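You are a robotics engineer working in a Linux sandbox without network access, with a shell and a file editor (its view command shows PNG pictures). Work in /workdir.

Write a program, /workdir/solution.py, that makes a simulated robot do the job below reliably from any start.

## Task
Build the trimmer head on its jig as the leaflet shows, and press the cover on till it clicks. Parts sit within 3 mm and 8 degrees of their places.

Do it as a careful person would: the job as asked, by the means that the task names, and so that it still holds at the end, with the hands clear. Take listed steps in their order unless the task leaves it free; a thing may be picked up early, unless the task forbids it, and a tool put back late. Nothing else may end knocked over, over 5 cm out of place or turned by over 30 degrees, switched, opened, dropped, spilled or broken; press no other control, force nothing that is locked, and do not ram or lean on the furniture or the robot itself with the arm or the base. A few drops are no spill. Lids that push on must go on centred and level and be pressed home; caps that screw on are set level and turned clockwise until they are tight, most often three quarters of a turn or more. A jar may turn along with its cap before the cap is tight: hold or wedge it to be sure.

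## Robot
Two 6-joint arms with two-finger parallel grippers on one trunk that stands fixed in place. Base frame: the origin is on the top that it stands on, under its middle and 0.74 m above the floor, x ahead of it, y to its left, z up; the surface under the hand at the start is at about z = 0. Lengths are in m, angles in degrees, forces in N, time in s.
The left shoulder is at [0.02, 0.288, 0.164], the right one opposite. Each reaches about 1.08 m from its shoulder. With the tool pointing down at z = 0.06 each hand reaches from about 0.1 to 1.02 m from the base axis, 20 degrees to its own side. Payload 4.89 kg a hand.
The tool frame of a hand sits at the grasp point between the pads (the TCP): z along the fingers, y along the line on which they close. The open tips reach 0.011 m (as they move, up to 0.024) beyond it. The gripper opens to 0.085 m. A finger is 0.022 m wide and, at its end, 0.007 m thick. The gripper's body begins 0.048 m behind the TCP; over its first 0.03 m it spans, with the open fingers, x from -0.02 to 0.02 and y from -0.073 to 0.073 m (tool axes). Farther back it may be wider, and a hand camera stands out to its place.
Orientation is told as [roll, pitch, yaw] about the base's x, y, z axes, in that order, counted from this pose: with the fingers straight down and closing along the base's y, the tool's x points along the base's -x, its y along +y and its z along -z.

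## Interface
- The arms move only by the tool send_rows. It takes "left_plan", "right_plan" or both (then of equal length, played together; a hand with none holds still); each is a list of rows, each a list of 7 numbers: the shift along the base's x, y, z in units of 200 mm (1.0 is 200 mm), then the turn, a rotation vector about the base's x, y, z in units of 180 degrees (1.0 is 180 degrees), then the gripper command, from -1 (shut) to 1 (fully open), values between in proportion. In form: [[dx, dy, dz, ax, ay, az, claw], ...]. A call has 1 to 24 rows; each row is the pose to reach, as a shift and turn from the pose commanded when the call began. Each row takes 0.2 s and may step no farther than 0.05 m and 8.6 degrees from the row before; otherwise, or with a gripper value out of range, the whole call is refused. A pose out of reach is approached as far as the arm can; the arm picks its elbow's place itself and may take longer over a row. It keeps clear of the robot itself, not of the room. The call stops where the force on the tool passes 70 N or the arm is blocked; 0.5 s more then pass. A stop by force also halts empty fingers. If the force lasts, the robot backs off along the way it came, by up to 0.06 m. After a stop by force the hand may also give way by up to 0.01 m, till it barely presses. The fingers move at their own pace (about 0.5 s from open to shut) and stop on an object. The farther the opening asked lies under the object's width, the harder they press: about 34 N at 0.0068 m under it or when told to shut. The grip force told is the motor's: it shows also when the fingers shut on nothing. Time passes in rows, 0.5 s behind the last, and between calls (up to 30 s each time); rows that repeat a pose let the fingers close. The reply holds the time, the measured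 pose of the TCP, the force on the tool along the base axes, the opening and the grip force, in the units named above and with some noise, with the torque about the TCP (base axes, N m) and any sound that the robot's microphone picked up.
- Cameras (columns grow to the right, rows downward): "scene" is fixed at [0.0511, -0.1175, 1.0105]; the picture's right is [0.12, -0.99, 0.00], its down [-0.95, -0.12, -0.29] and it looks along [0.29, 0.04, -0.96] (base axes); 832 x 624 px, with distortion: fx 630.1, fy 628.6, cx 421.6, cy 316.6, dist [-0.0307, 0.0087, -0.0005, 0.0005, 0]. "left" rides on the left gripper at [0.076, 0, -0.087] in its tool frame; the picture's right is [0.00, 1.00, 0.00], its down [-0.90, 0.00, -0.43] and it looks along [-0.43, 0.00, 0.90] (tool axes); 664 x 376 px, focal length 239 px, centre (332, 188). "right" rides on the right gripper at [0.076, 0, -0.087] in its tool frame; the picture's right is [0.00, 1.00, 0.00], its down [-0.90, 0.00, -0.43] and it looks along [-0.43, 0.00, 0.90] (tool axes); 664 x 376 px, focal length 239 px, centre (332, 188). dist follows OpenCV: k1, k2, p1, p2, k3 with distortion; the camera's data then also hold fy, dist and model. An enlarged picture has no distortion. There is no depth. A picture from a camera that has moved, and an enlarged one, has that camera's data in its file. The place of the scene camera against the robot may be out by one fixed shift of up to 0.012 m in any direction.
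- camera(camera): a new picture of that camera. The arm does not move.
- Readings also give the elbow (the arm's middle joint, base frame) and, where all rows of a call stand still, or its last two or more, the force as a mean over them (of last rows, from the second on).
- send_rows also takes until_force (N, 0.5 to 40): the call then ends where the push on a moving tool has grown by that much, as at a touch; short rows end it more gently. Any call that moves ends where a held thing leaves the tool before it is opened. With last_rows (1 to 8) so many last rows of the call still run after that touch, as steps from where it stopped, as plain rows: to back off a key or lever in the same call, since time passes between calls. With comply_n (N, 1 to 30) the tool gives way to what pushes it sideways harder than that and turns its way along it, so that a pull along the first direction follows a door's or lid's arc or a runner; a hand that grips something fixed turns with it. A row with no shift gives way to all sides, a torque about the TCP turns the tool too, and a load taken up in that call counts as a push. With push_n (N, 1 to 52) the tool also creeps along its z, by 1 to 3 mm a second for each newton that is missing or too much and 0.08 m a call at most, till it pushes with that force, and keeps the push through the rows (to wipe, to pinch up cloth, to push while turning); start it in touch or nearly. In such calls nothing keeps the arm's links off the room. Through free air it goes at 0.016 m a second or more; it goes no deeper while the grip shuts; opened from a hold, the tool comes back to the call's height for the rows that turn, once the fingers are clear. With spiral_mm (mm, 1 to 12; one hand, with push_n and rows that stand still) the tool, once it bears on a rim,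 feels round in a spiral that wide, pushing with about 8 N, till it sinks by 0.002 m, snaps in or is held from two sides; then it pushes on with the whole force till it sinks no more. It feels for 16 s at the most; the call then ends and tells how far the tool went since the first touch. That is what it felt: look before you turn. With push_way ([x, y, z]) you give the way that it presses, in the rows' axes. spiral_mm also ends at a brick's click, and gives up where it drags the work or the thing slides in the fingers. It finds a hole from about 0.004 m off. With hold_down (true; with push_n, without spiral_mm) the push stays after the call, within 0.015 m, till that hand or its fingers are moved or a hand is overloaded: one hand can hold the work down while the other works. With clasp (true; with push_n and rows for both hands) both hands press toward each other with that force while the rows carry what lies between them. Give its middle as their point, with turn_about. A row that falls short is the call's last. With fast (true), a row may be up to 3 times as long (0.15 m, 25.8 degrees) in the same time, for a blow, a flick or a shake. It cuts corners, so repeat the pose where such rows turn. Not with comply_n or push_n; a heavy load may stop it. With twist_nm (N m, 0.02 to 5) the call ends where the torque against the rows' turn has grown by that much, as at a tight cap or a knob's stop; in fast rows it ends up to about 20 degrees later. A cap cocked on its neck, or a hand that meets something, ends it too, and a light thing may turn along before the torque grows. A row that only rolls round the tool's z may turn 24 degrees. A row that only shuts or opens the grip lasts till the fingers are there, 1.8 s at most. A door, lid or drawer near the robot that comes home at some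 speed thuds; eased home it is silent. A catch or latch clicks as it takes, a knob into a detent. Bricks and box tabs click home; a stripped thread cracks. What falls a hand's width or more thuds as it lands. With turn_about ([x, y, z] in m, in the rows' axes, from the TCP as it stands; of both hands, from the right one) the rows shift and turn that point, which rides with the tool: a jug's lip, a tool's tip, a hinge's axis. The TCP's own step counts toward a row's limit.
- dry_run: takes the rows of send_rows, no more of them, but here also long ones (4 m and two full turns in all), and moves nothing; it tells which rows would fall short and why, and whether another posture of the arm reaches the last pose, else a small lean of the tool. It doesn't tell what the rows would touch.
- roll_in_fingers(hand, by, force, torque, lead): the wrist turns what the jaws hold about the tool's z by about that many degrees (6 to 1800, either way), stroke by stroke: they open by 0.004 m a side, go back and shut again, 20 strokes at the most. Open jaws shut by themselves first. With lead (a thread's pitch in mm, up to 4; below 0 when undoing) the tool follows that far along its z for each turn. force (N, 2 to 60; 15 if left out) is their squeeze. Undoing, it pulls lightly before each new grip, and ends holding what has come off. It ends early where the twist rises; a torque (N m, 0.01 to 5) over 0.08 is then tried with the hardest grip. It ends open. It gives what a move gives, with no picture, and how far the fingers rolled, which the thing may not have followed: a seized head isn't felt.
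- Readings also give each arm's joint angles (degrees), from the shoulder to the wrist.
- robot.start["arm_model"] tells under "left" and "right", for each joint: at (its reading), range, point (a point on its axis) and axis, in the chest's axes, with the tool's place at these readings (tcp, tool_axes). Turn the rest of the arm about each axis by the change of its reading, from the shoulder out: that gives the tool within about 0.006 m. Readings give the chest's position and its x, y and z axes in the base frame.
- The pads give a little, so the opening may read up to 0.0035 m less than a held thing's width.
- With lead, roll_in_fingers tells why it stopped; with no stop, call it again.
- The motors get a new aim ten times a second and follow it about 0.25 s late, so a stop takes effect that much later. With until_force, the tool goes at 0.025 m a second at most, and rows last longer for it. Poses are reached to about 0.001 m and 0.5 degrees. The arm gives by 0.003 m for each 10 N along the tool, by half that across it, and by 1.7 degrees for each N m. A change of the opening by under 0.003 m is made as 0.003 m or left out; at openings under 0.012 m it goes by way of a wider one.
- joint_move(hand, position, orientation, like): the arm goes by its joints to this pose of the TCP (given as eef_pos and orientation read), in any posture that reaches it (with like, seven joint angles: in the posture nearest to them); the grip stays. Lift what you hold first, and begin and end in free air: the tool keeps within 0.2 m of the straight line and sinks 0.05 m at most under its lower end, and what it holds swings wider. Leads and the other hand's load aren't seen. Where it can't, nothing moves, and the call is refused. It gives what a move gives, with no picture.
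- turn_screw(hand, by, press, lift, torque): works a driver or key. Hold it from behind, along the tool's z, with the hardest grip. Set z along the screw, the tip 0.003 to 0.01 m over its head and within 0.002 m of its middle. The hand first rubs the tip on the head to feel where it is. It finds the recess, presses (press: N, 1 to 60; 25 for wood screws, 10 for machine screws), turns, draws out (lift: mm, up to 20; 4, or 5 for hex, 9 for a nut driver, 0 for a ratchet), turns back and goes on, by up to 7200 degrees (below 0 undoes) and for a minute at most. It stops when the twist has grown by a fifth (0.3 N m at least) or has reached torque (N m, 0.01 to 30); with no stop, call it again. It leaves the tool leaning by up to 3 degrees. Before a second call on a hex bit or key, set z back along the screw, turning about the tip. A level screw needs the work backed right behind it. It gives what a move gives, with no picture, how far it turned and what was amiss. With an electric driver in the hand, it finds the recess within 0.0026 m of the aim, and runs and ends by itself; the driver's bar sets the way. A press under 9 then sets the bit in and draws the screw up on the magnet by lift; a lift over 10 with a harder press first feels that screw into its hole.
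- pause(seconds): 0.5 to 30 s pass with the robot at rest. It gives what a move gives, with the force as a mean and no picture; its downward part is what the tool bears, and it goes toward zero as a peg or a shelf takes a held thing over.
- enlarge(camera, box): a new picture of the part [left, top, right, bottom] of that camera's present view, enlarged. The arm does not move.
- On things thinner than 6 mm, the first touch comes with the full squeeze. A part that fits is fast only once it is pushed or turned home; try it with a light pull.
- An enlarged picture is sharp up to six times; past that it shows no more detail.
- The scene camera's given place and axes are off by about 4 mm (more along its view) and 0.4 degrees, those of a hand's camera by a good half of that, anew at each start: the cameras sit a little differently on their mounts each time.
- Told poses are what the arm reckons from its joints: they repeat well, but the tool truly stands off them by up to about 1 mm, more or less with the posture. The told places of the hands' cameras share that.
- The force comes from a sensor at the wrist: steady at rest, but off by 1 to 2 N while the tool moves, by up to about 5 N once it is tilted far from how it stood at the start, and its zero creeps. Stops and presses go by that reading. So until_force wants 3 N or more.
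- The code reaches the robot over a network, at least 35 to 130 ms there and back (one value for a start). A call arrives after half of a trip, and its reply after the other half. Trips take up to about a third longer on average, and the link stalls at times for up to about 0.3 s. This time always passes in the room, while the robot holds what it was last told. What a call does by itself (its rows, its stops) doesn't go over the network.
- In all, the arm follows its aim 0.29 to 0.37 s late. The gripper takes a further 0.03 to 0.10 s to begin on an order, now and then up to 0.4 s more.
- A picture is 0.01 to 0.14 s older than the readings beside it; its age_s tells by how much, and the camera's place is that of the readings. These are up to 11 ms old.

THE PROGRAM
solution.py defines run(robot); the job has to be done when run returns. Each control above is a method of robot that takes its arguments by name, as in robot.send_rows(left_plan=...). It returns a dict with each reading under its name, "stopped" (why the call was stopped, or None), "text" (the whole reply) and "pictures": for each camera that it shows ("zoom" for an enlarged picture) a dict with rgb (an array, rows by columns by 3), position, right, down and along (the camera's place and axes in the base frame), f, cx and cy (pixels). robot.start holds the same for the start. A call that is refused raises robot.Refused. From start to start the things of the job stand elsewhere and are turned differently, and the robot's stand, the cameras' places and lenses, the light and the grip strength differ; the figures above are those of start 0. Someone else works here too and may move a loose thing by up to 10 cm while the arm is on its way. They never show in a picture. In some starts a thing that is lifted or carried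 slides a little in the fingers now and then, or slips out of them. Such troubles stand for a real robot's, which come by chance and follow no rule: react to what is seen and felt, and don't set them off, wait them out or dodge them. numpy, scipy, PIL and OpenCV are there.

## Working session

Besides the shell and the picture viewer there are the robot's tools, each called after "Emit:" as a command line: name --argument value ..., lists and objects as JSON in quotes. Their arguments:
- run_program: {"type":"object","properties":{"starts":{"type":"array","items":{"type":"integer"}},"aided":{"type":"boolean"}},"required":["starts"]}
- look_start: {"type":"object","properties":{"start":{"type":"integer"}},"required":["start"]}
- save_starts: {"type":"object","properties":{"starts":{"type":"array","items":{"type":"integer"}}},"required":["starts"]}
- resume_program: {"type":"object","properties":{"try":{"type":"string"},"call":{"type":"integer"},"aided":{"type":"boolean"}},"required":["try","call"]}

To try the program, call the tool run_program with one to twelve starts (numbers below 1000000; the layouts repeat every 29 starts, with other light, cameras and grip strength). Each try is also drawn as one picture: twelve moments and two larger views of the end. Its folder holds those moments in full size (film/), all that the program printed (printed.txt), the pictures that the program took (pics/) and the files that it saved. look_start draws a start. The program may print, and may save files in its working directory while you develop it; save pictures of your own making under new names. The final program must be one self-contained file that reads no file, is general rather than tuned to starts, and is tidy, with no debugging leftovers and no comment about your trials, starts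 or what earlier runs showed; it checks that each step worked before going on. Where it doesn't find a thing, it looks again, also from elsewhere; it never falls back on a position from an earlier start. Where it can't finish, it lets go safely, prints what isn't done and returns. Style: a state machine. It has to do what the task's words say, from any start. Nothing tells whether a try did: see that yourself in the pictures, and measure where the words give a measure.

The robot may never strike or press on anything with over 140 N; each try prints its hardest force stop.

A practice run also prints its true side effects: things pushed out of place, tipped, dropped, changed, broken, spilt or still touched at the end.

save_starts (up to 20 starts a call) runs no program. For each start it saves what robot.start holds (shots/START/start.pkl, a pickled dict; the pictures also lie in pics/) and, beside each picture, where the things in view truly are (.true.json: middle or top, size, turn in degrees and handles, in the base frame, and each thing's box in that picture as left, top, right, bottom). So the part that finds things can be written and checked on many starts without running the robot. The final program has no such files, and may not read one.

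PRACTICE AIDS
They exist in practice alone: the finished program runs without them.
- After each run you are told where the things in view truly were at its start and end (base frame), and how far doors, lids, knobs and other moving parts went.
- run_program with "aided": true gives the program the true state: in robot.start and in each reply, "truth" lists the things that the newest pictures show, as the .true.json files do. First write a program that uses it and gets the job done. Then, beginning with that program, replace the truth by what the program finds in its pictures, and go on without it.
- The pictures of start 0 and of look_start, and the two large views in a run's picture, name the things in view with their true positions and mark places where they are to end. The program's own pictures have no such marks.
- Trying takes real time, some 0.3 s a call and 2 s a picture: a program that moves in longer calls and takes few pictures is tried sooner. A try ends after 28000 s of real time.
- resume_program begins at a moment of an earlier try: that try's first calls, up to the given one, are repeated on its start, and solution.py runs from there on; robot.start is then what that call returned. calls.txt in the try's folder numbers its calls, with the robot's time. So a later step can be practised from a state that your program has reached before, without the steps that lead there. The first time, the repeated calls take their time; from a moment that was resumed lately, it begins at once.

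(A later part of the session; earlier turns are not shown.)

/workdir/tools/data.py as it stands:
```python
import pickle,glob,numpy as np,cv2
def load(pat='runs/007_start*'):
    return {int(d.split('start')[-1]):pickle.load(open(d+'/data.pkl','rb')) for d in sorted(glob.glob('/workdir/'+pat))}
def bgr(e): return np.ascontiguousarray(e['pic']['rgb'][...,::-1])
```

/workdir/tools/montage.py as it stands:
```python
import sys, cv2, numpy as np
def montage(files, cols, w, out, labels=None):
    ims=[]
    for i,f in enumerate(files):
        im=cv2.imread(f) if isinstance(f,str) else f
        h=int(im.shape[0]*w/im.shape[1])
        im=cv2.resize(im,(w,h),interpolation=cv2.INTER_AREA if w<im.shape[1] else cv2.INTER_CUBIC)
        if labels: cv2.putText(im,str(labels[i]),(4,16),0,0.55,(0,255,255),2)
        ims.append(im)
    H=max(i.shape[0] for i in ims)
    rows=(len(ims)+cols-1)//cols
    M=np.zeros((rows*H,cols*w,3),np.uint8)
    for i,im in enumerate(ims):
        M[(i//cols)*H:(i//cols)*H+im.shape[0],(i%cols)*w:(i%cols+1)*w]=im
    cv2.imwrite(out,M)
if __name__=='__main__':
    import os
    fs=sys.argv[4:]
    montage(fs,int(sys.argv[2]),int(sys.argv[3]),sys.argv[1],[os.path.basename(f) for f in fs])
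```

```bash
cd /workdir && cat src/60_grips.py src/70_builder.py
```

```text
# ---------------------------------------------------------------- grips

@dataclass
class Grip:
    tool: np.ndarray
    width: float
    opening: float
    cost: float
    purpose: str        # "fit", "stand up" or "move"


def awkwardness(tool):
    """A cost for turning the hand away from its rest."""
    return (abs(heading(np.cross(tool[:3, 1], UP))) / 90) ** 2


def upright_grips(part):
    """Grips from above, along the part's axis."""
    kind, frame = part.kind, part.frame
    if lean(frame) < 2.5:
        frame = placed(swing(frame[:3, 2], UP) @ frame, part.middle)
    spins = range(0, 360, 15) if kind.round else (90, 270)
    for spin, (rank, depth) in product(spins, enumerate(kind.depths)):
        tool = frame @ turn(z=spin) @ shift(z=depth + fingertip(kind.width) - part.shape.height / 2) @ DOWN
        yield tool, kind.width, rank, "fit"


def lying_grips(part):
    """Grips across a part that has fallen over: from aslant to stand it up, or from above to move it."""
    across = unit(np.cross(UP, part.pose[:3, 2]))
    width = part.kind.width
    if not part.kind.round:
        axis = np.argmax(np.abs(across @ part.pose[:3, :2]))
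        across, width = part.pose[:3, axis], (width, 20)[axis]
    floor = part.points[:, 2].min()
    for spin, (slant, rank) in product((90, -90), ((55, 0), (-35, 0.5), (0, 6))):
        orientation = turn(z=heading(across) + spin) @ turn(y=slant) @ DOWN
        tool = placed(orientation, part.middle) @ shift(z=(1.5 if slant else 5) - fingertip(width))
        lowest = apply(tool, gripper_points(width))[:, 2].min()
        yield shift(z=max(0, floor + 1.5 - lowest)) @ tool, width, rank, "stand up" if slant else "move"


def grips(part, obstacles):
    """The ways to take the part, the best first."""
    found, hulls = [], {}
    for tool, width, rank, purpose in (upright_grips if lean(part.pose) < 45 else lying_grips)(part):
        for tightness, spare in enumerate((20, 13, 8)):
            opening = width + spare
            if opening not in hulls:
                hulls[opening] = np.vstack([gripper_points(width), gripper_points(opening)])
            cost = crowding(obstacles, apply(tool, hulls[opening])) + awkwardness(tool) + rank + 0.6 * tightness
            found.append(Grip(tool, width, opening, cost, purpose))
    return sorted(found, key=lambda grip: grip.cost)


def parking_poses(arm, bench, stand_up):
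    """Tool poses that set the held part down on a free, flat spot, the best first."""
    part, held = arm.load.part, arm.load.pose
    obstacles, gripper = bench.obstacles(part), gripper_points(arm.width + 12)
    if stand_up or lean(part.pose) < 45:
        axis = min((held[:3, 2], -held[:3, 2]), key=lambda direction: direction[2])
        orientation = swing(DOWN[:3, :3] @ axis, UP) @ DOWN
    else:
        axis = DOWN[:3, :3] @ held[:3, 2]
        orientation = swing(axis, unit(axis * [1, 1, 0])) @ DOWN
    found = []
    for x, y in product(range(200, 440, 30), range(-30, 360, 30)):
        spot = np.array([x, arm.sign * y, 0])
        rim = spot + ring(part.shape.reach + 22, 0, 6)[:, :3]
        floors = bench.floors(part, spot, part.shape.reach + 22)
        if len(floors) > 1 or floors[0] > 12 or least_gap(obstacles, rim + (floors[0] + 3) * UP) < 2:
            continue
        for spin in (0, 40, -40, 80, -80):
            tool = turn(z=spin) @ orientation
            lowest = apply(tool @ held, part.shape.edges[:, :3])[:, 2].min()
            tool = shift(*(spot - part.shape.middle_at(tool @ held)) * [1, 1, 0] + (floors[0] - lowest) * UP) @ tool
            cost = crowding(obstacles, apply(tool, gripper)) + awkwardness(tool) + norm(spot - part.middle) / 150
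            found.append((cost + 2 * max(0, (330 - x) / 100) * stand_up, tool))
    return [tool for _, tool in sorted(found, key=lambda pair: pair[0])]


# ---------------------------------------------------------------- state machine

VIEWPOINTS = [(335, 190, 520), (230, 260, 430), (440, 230, 480), (330, 400, 450)]   # of the left camera
PARKING = (380, 400, 330)                                                           # of the left TCP
TRAVEL_FLOOR = 50       # no loose part stands taller
MOST_SETBACKS = 8       # for one part
MOST_PRESS = 60


class State(Enum):
    RISE = auto()
    SEARCH = auto()
    INSPECT = auto()
    GRASP = auto()
    SET_DOWN = auto()
    INSERT = auto()
    PRESS = auto()
    RELEASE = auto()
    CHECK = auto()
    RECOVER = auto()
    FINISH = auto()
    END = auto()


class Builder:
    """Each state is a method that returns the next state, or raises a Setback."""

    def __init__(self, robot):
        self.robot = robot
        self.arms = [Arm(robot, "left"), Arm(robot, "right")]
        self.bench = Bench()
        self.setbacks = dict.fromkeys([*self.bench.parts, None], 0)
        self.stand_up = False

    @property
    def part(self):
        """The part whose turn it is."""
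        return next((part for part in self.bench.parts if not part.seated), None)

    def run(self):
        state = State.RISE
        while state is not State.END:
            try:
                state = getattr(self, state.name.lower())()
            except (Setback, self.robot.Refused) as setback:
                print(f"{state.name.lower()}: {setback}")
                self.setbacks[self.part] += 1
                state = State.RECOVER if self.setbacks[self.part] < MOST_SETBACKS else State.FINISH

    # ------------------------------------------------------------ moving and seeing

    def obstacles(self, arm):
        return self.bench.obstacles(arm.load.part if arm.load else None)

    def route(self, arm, goal):
        """Up, across at the lowest height that is clear, and down to the goal."""
        obstacles, hull = self.obstacles(arm) + [plane(TRAVEL_FLOOR)], arm.hull()
        height = 0
        for pose in [arm.aim, *way(arm.aim, goal, 10, 5)]:
            clear = clear_of(obstacles, raised(pose, height), hull, 10)
            if clear[2, 3] > pose[2, 3]:
                height = max(height, clear[2, 3])
        return [raised(arm.aim, height), raised(goal, height), goal]

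    def travel(self, arm, goal):
        for corner in self.route(arm, goal)[:2]:
            if distance(corner, arm.aim) > 1 and distance(corner, goal) > 1 or angle(corner, arm.aim) > 10:
                arm.move(corner)
        arm.move(goal, settle=2)

    def park(self, arm):
        goal = placed(DOWN, np.multiply(PARKING, [1, arm.sign, 1]))
        if distance(arm.aim, goal) > 5:
            self.travel(arm, goal)

    def look_down_on(self, point):
        """Brings the empty hand to where its camera has a close view of this point."""
        hull = gripper_points(OPEN)
        self.travel(self.arm, clear_of(self.bench.obstacles(None), placed(DOWN, point + 85 * UP), hull, 14))
        self.arm.set_fingers(OPEN)

    def adopt(self, part, pose):
        """Takes a fitted pose for the part's own; the small parts are the same either way up."""
        if part.kind.colour is None and pose[2, 2] < 0:
            pose = pose @ about(part.shape.middle, turn(x=180))
        if part.kind is JIG and pose[0, 0] < 0:
            pose = pose @ turn(z=180)
        part.pose = pose

    def identify(self, arm, part, point, span):
        """Looks for the part within the span of a point, however it may lie."""
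        shape = part.shape
        view = arm.look(point, shape.reach + span, self.bench.blockers(part, point))
        fits = []
        for floor in [10] if part.kind is JIG else self.bench.floors(part, point, span):
            guesses = [placed(orientation, view.ground(view.project(point), floor + height)) @ shift(*-shape.middle)
                       for height, orientation in part.kind.rests]
            fit = locate(view, shape, guesses, span, part.kind.freedom)
            if all(norm(shape.middle_at(fit.pose) - other.middle) > 12
                   for other in self.bench.others(part) if other.kind is part.kind):
                fits.append(fit)
        best = max(fits, key=lambda fit: fit.score, default=None)
        if best is None or best.score < part.kind.sure:
            return False
        self.adopt(part, best.pose)
        return True

    def track(self, part, pose, freedom, span=6, blockers=()):
        """Fits the part close to a pose that it is thought to have; tells whether it is there."""
        middle = part.shape.middle_at(pose)
        view = self.arm.look(middle, part.shape.reach + span, [*self.bench.blockers(part, middle), *blockers])
        spins = range(0, 360, 60) if part.kind is SPRING else [0]
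        fit = locate(view, part.shape, [pose @ turn(z=spin) for spin in spins], span, freedom)
        if fit.score >= 0.8 * part.kind.sure:
            self.adopt(part, fit.pose)
        return fit.score >= 0.8 * part.kind.sure

    def sight_load(self):
        """Measures how the held part sits in the fingers now."""
        arm, load = self.arm, self.arm.load
        shape = load.part.shape
        view = arm.look(shape.middle_at(arm.pose @ load.pose), shape.reach + 8)
        guesses = [arm.pose @ shift(z=sag) @ load.pose for sag in (0, 3, 6, 10)]
        fit = locate(view, shape, guesses, 6, (1.5, 0.5, 1.5, 1.5, 6, 5), arm.pose, level=False)
        if fit.score >= 0.7 * load.part.kind.sure:
            load.pose, load.part.pose = inv(arm.pose) @ fit.pose, fit.pose
        return fit.score >= 0.7 * load.part.kind.sure

    def seating_pose(self):
        """The tool pose that puts the held part on its seat, with the hand turned least."""
        part, held = self.part, self.arm.load.pose
        seat = part.seat
        seat = placed(swing(seat[:3, 2], UP) @ seat, seat[:3, 3])
        poses = [seat @ turn(z=spin) @ inv(held) for spin in range(0, 360, 3 if part.kind.round else 180)]
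        return min(poses, key=lambda pose: angle(pose, DOWN))

    def let_go(self):
        arm = self.arm
        part, arm.load = arm.load.part, None
        arm.set_fingers(arm.width + 10)
        lowest = apply(arm.aim, arm.hull())[:, 2].min()
        arm.move(shift(z=part.points[:, 2].max() + 12 - lowest) @ arm.aim)

    def scan(self, arms):
        """Finds the missing things that these cameras can see from where they are."""
        bench = self.bench
        overviews = [(arm, Overview(arm.look_wide())) for arm in arms]
        for part in sorted([bench.jig, *bench.parts], key=lambda part: (part.kind.colour is None, part.kind is EYELET)):
            if part.pose is not None or part is not bench.jig and bench.jig.pose is None:
                continue
            count, span = 3 if part.kind.colour else 6, 12 + 0.35 * part.shape.radius
            spots = [(merit, arm, point, span) for arm, overview in overviews
                     for merit, point in overview.spots(part, bench, count)]
            spots.sort(key=lambda spot: -spot[0])
            if part.last_seen is not None:
                spots += [(0, arm, point, 50) for point in (bench.jig.middle, part.last_seen * [1, 1, 0] + 20 * UP)
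                          for arm in arms]
            found = any(self.identify(arm, part, point, span) for _, arm, point, span in spots)
            if found and part is bench.jig:
                edge = np.vstack([overview.paper_edge(part) for _, overview in overviews])
                if len(edge):
                    slope, foot = theilslopes(edge[:, 0], edge[:, 1], method="joint")[:2]
                    bench.leaflet = leaning_sheet(foot, slope)

    # ------------------------------------------------------------ states

    def rise(self):
        """Lifts both hands over the leaflet."""
        for arm in self.arms:
            arm.move(raised(arm.aim, 350))
        return State.SEARCH

    def search(self):
        for x, y, z in VIEWPOINTS:
            arms = []
            for arm in sorted(self.arms, key=lambda arm: arm is not self.arm):
                orientation = turn(y=11) @ DOWN
                goal = placed(orientation, [x, arm.sign * y, z] - apply(orientation, arm.mount[:3, 3]))
                if arm.reaches([goal]):
                    self.travel(arm, goal)
                    arm.set_fingers(OPEN)
                    arms.append(arm)
                    if not arm.calibrated:
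                        arm.calibrate()
            self.scan(arms)
            if self.part.pose is not None:
                return State.INSPECT
        self.setbacks[self.part] += 2
        raise Setback(f"the {self.part.name if self.bench.jig.pose is not None else 'jig'} is nowhere to be seen")

    def inspect(self):
        """Takes a close look at the part with the hand on its side."""
        part = self.part
        near, far = sorted(self.arms, key=lambda arm: -arm.sign * part.middle[1])
        if self.setbacks[part] % 4 == 3 and abs(part.middle[1]) < 150:
            near, far = far, near
        self.arm = near
        self.park(far)
        self.look_down_on(part.middle)
        if not self.identify(near, part, part.middle, 16):
            part.lose()
            raise Setback(f"the {part.name} is not where it was")
        return State.GRASP

    def grasp(self):
        part, arm = self.part, self.arm
        options = grips(part, self.bench.obstacles(part))
        grip = next((grip for grip in options[:24] if arm.reaches(self.route(arm, grip.tool))), None)
        if grip is None:
            raise Setback(f"the {part.name} is out of reach")
        in_frame, start = inv(part.frame) @ grip.tool, part.middle
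        lowest = apply(grip.tool, gripper_points(grip.width))[:, 2].min()
        over = shift(z=part.points[:, 2].max() + 12 - lowest)
        arm.set_fingers(grip.opening)
        self.travel(arm, over @ grip.tool)
        if not self.track(part, part.pose, part.kind.freedom) or norm(part.middle - start) > 5:
            raise Setback(f"the {part.name} has been moved")
        tool = placed(grip.tool, grip.tool[:3, 3] + part.middle - start)
        start = part.middle
        arm.move(over @ tool)
        if not arm.feel(tool) and distance(arm.pose, tool) > 2.5:
            raise Setback(f"the fingers met something on their way down to the {part.name}")
        if not self.track(part, part.pose, part.kind.freedom) or norm(part.middle - start) > 3:
            raise Setback(f"the {part.name} is not between the fingers")
        held = inv(arm.pose) @ part.pose
        arm.set_fingers(SHUT)
        if abs(arm.width - grip.width) > 3:
            arm.set_fingers(grip.opening)
            raise Setback(f"the fingers shut to {arm.width:.0f} mm on the {part.name}")
        arm.load = Load(part, shift(y=-part.shape.middle_at(held)[1]) @ held, arm.width)
        self.stand_up = grip.purpose == "stand up"
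        return State.INSERT if grip.purpose == "fit" else State.SET_DOWN

    def set_down(self):
        """Puts the held part on a free spot, to be taken anew from there."""
        arm = self.arm
        options = parking_poses(arm, self.bench, self.stand_up)
        goal = next((goal for goal in options[:30] if arm.reaches(self.route(arm, goal))), None)
        if goal is None:
            raise Setback("there is no free spot in reach")
        self.travel(arm, shift(z=15) @ goal)
        arm.feel(shift(z=-4) @ goal)
        self.let_go()
        return State.INSPECT

    def insert(self):
        part, arm = self.part, self.arm
        for _ in range(3):
            self.travel(arm, clear_of(self.obstacles(arm), self.seating_pose(), arm.hull(), 12))
            self.sight_load()
            self.track(part.base, part.base.pose, (1, 1, 0.3, 0.3, 0.3, 1), 3)
            goal = self.seating_pose()
            arm.move(raised(goal, arm.aim[2, 3]))
            arm.feel(shift(z=-4) @ goal)
            short = part.pose[2, 3] - part.seat[2, 3]
            if short < (4 if part.kind in (SPRING, COVER) else 2):
                return State.PRESS if part.kind is COVER else State.RELEASE
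            print(f"insert: the {part.name} stopped {short:.1f} mm over its seat")
        self.stand_up = True
        self.setbacks[part] += 1
        return State.SET_DOWN

    def press(self):
        """Pushes the cover down, a little harder each time, till it clicks."""
        arm = self.arm
        start, rest = arm.aim, arm.force[2]
        clicked = False
        while not clicked and arm.force[2] - rest < MOST_PRESS and distance(arm.aim, start) < 35:
            reply = arm.send([shift(z=-1) @ arm.aim, shift(z=-2) @ arm.aim])
            clicked = "snap" in reply["text"] or "click" in reply["text"]
            if reply["stopped"]:
                break
        arm.send(way(arm.aim, placed(start, [*start[:2, 3], arm.pose[2, 3]]), 4))
        if not clicked:
            raise Setback("the cover did not click")
        return State.RELEASE

    def release(self):
        self.let_go()
        return State.CHECK

    def check(self):
        """Makes sure from above that the part sits where it should."""
        part = self.part
        self.look_down_on(part.middle)
        if not self.track(part, part.seat, (10, 10, 1, 5, 5, 10)):
            raise Setback(f"the {part.name} is not on its seat")
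        off = inv(part.seat) @ part.pose
        twist = 0 if part.kind.round else np.degrees(np.arcsin(abs(off[1, 0])))
        if norm(off[:3, 3]) > 2.5 or max(lean(off), twist) > 6:
            raise Setback(f"the {part.name} sits {norm(off[:3, 3]):.1f} mm off its seat")
        part.seated = True
        print(f"the {part.name} is in place")
        if self.part is None:
            return State.FINISH
        return State.SEARCH if self.part.pose is None else State.INSPECT

    def recover(self):
        """Backs off upward and takes the step up again."""
        arm = self.arm
        arm.move(clear_of(self.obstacles(arm) + [plane(TRAVEL_FLOOR)], arm.aim, arm.hull(), 14))
        if arm.load:
            return State.SET_DOWN if self.stand_up or lean(self.part.pose) > 45 else State.INSERT
        return State.SEARCH if self.part.pose is None else State.INSPECT

    def finish(self):
        """Lets go of anything held, clears the hands away and says what is not done."""
        steps = [self.set_down] if self.arm.load else []
        for step in steps + [lambda arm=arm: self.park(arm) for arm in self.arms]:
            try:
                step()
            except (Setback, self.robot.Refused) as setback:
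                print(f"finish: {setback}")
        missing = [part.name for part in self.bench.parts if not part.seated]
        print(f"not done: {', '.join(missing)}" if missing else "the head is built and its cover has clicked")
        return State.END


def run(robot):
    Builder(robot).run()
```

```bash
cd /workdir && cat tools/dbg.py tools/fits.py tools/core.py; ls runs runs/008_start0
```

```text
# ---- dev wrapper (never part of the final file)
import pickle as _pk, time as _tm, builtins as _bi, traceback as _tb
_LOG=open('log.txt','w'); _FITS=[]; _CLK=[0]; _TRUTH=[None]
np.set_printoptions(precision=1,suppress=True,linewidth=250)
def _log(*a): _bi.print(f'{_CLK[0]:6.1f}',*a,file=_LOG,flush=True)
def print(*a):
    _log('##',*a)
    if 'in place' not in a[0]: _bi.print(f'{_CLK[0]:.0f}',*a)
def _ps(T): return f"{T[:3,3]} rv{rotation_between(LEVEL,T)}"
def _ts(T): return f"{T[:3,3]} rv{rotation_between(DOWN,T)}"
_NAMES={id(k.shape):n for n,k in dict(jig=JIG,housing=HOUSING,eyelet=EYELET,spring=SPRING,spool=SPOOL,knob=KNOB,cover=COVER).items()}
_locate=locate
def locate(view,shape,guesses,span,freedom,axes=LEVEL,level=True):
    f=_locate(view,shape,guesses,span,freedom,axes,level); n=_NAMES.get(id(shape),'fingers'); who=sys._getframe(1).f_code.co_name
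    _log(f'   fit#{len(_FITS)} {who} {n} {f.score:.2f} mid{shape.middle_at(f.pose)} lean {lean(f.pose):.1f} yaw {heading(f.pose[:3,0]):.1f} d{shape.middle_at(f.pose)-shape.middle_at(guesses[0])}')
    _FITS.append(dict(t=_CLK[0],who=who,name=n,img=cv2.imencode('.png',view.rgb)[1],camera=view.camera,focal=view.focal,centre=view.centre,
        blockers=[(_NAMES.get(id(s),round(2*float(np.abs(s.edges[:,1]).min()),2)),p) for s,p in view.blockers],guesses=np.array(guesses),span=span,freedom=freedom,axes=axes,level=level,pose=f.pose,score=f.score,width=2*float(np.abs(shape.edges[:,1]).min())))
    return f
import sys
_send=Arm.send
def _send2(self,poses,**o):
    rb=self.robot; orig=rb.send_rows; box={}
    class P:
        def __getattr__(s,k): return getattr(rb,k)
        def send_rows(s,**k): r=box['r']=orig(**k); _CLK[0]=r['clock']; return r
    self.robot=P()
    try: return _send(self,poses,**o)
    finally:
        self.robot=rb; r=box.get('r')
        if r: _log(f"   {self.side[0]} n{len(poses)} {o or ''} at {_ts(self.pose)} err{self.pose[:3,3]-poses[-1][:3,3]} w {self.width:.1f} F{self.force}",r['stopped'] or '',[x for x in r['text'].split('\n') if x and not x.startswith(('left','right','chest','clock','stopped','truth'))] or '')
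Arm.send=_send2
_reach=Arm.reaches
def _reach2(self,poses):
    ok=_reach(self,poses)
    if not ok: _log('   unreachable',_ts(poses[-1]),self.robot.dry_run(**self.plan(poses))['text'][:200])
    return ok
Arm.reaches=_reach2
for _s in State:
    if _s is State.END: continue
    def _w(f,n):
        def g(self):
            _log(n,self.part.name if self.part else '',self.arm.side,f'cpu {_tm.process_time():.0f}'); return f(self)
        return g
    setattr(Builder,_s.name.lower(),_w(getattr(Builder,_s.name.lower()),_s.name))
_grips=grips
def grips(p,o):
    g=_grips(p,o); _log('   grips',[(round(x.cost,1),x.purpose,x.opening,_ts(x.tool)) for x in g[:2]]); return g
_run=run
def run(robot):
    try: _run(robot)
    except Exception: _log(_tb.format_exc()); raise
    finally: _pk.dump(_FITS,open('fits.pkl','wb'))
exec(open('/workdir/tools/core.py').read())
import pickle
KINDS=dict(jig=JIG,housing=HOUSING,eyelet=EYELET,spring=SPRING,spool=SPOOL,knob=KNOB,cover=COVER)
def fits(run): return pickle.load(open(glob.glob(f'/workdir/runs/{run}')[0]+'/fits.pkl','rb'))
def shape_of(f): return KINDS[f['name']].shape if f['name'] in KINDS else finger_shape(f['width'])
def fview(f): return View(cv2.imdecode(f['img'],1),f['camera'],f['focal'],f['centre'],[(KINDS[n].shape if n in KINDS else finger_shape(n),p) for n,p in f['blockers']])
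def show(run,ids,size=400,rad=None,pose='pose'):
    F=fits(run)
    return [draw(fview(F[i]),shape_of(F[i]),F[i]['pose'] if pose=='pose' else F[i]['guesses'][0],f"{run[-4:]} #{i} {F[i]['who']} {F[i]['score']:.2f}",size,rad) for i in ids]
if __name__=='__main__' and len(sys.argv)>2 and sys.argv[0].endswith('fits.py'):
    ims=[]
    for a in sys.argv[1:]:
        if '_' in a: run=a
        else: ims+=show(run,[int(a.rstrip('g'))],pose='guess' if a.endswith('g') else 'pose')
    montage(ims,min(4,len(ims)),401,'/workdir/scratch/m2.png')
import glob,sys
sys.path.insert(0,'/workdir/tools')
for _f in sorted(glob.glob('/workdir/src/[0-9]*.py')): exec(compile(open(_f).read(),_f,'exec'))
from data import load,bgr
from montage import montage
def tool_of(e):
    T=np.eye(4); T[:3,:3]=Rotation.from_euler('xyz',e['ori'],degrees=True).as_matrix()@np.diag([-1,1,-1]); T[:3,3]=np.array(e['pos'])*1000; return T
def view_of(e,cal=np.eye(4),fingers=True):
    p=e['pic']; C=np.eye(4); C[:3,:3]=Rotation.from_matrix(np.array([p['right'],p['down'],p['along']]).T).as_matrix(); C[:3,3]=p['position']*1000
    return View(p['rgb'],C@cal,p['f'],np.array([p['cx'],p['cy']])-0.5,[(finger_shape(e['w']*1000),tool_of(e))] if fingers else [])
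def draw(view,shape,pose,label='',size=300,rad=None):
    v=view.around(apply(pose,shape.middle),rad or shape.reach*1.25,99); k=size/max(v.rgb.shape[:2])
    im=cv2.resize((255*(v.rgb[...,::-1]/255.)**0.6).astype(np.uint8),None,fx=k,fy=k,interpolation=cv2.INTER_CUBIC)
    P,n=outline(v,shape,pose)
    if len(P):
        off,q=nearest_edges(v,v.project(P),n,1.5)
        for a,g in zip(v.project(P),q*np.exp(-(off/1.1)**2)): cv2.circle(im,tuple(int(round((x+.5)*k-.5)) for x in a),1,(0,255,0) if g>.4 else (0,0,255),-1)
    out=np.zeros((size+1,size+1,3),np.uint8); out[:im.shape[0],:im.shape[1]]=im
    cv2.putText(out,label,(3,14),0,0.45,(0,255,255),1); return out
def calib(e):
    v=view_of(e,fingers=False); T=tool_of(e); F=finger_shape(e['w']*1000)
    f=locate(v,F,[T@shift(z=z) for z in(-3,0,3)],8,(3,3,3,.25,.25,.25),T,level=False)
    return np.linalg.inv(v.camera)@T@np.linalg.inv(f.pose)@v.camera
np.set_printoptions(precision=2,suppress=True,linewidth=200)
runs:
003_start0
004_start0
005_start0
006_start0
006_start29
007_start33
007_start37
007_start38
007_start40
007_start42
007_start43
007_start44
007_start47
007_start48
007_start51
007_start54
007_start55
008_start0
008_start42
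008_start44

runs/008_start0:
calls.txt
film
film.png
fits.pkl
log.txt
pics
printed.txt
solution.py
```

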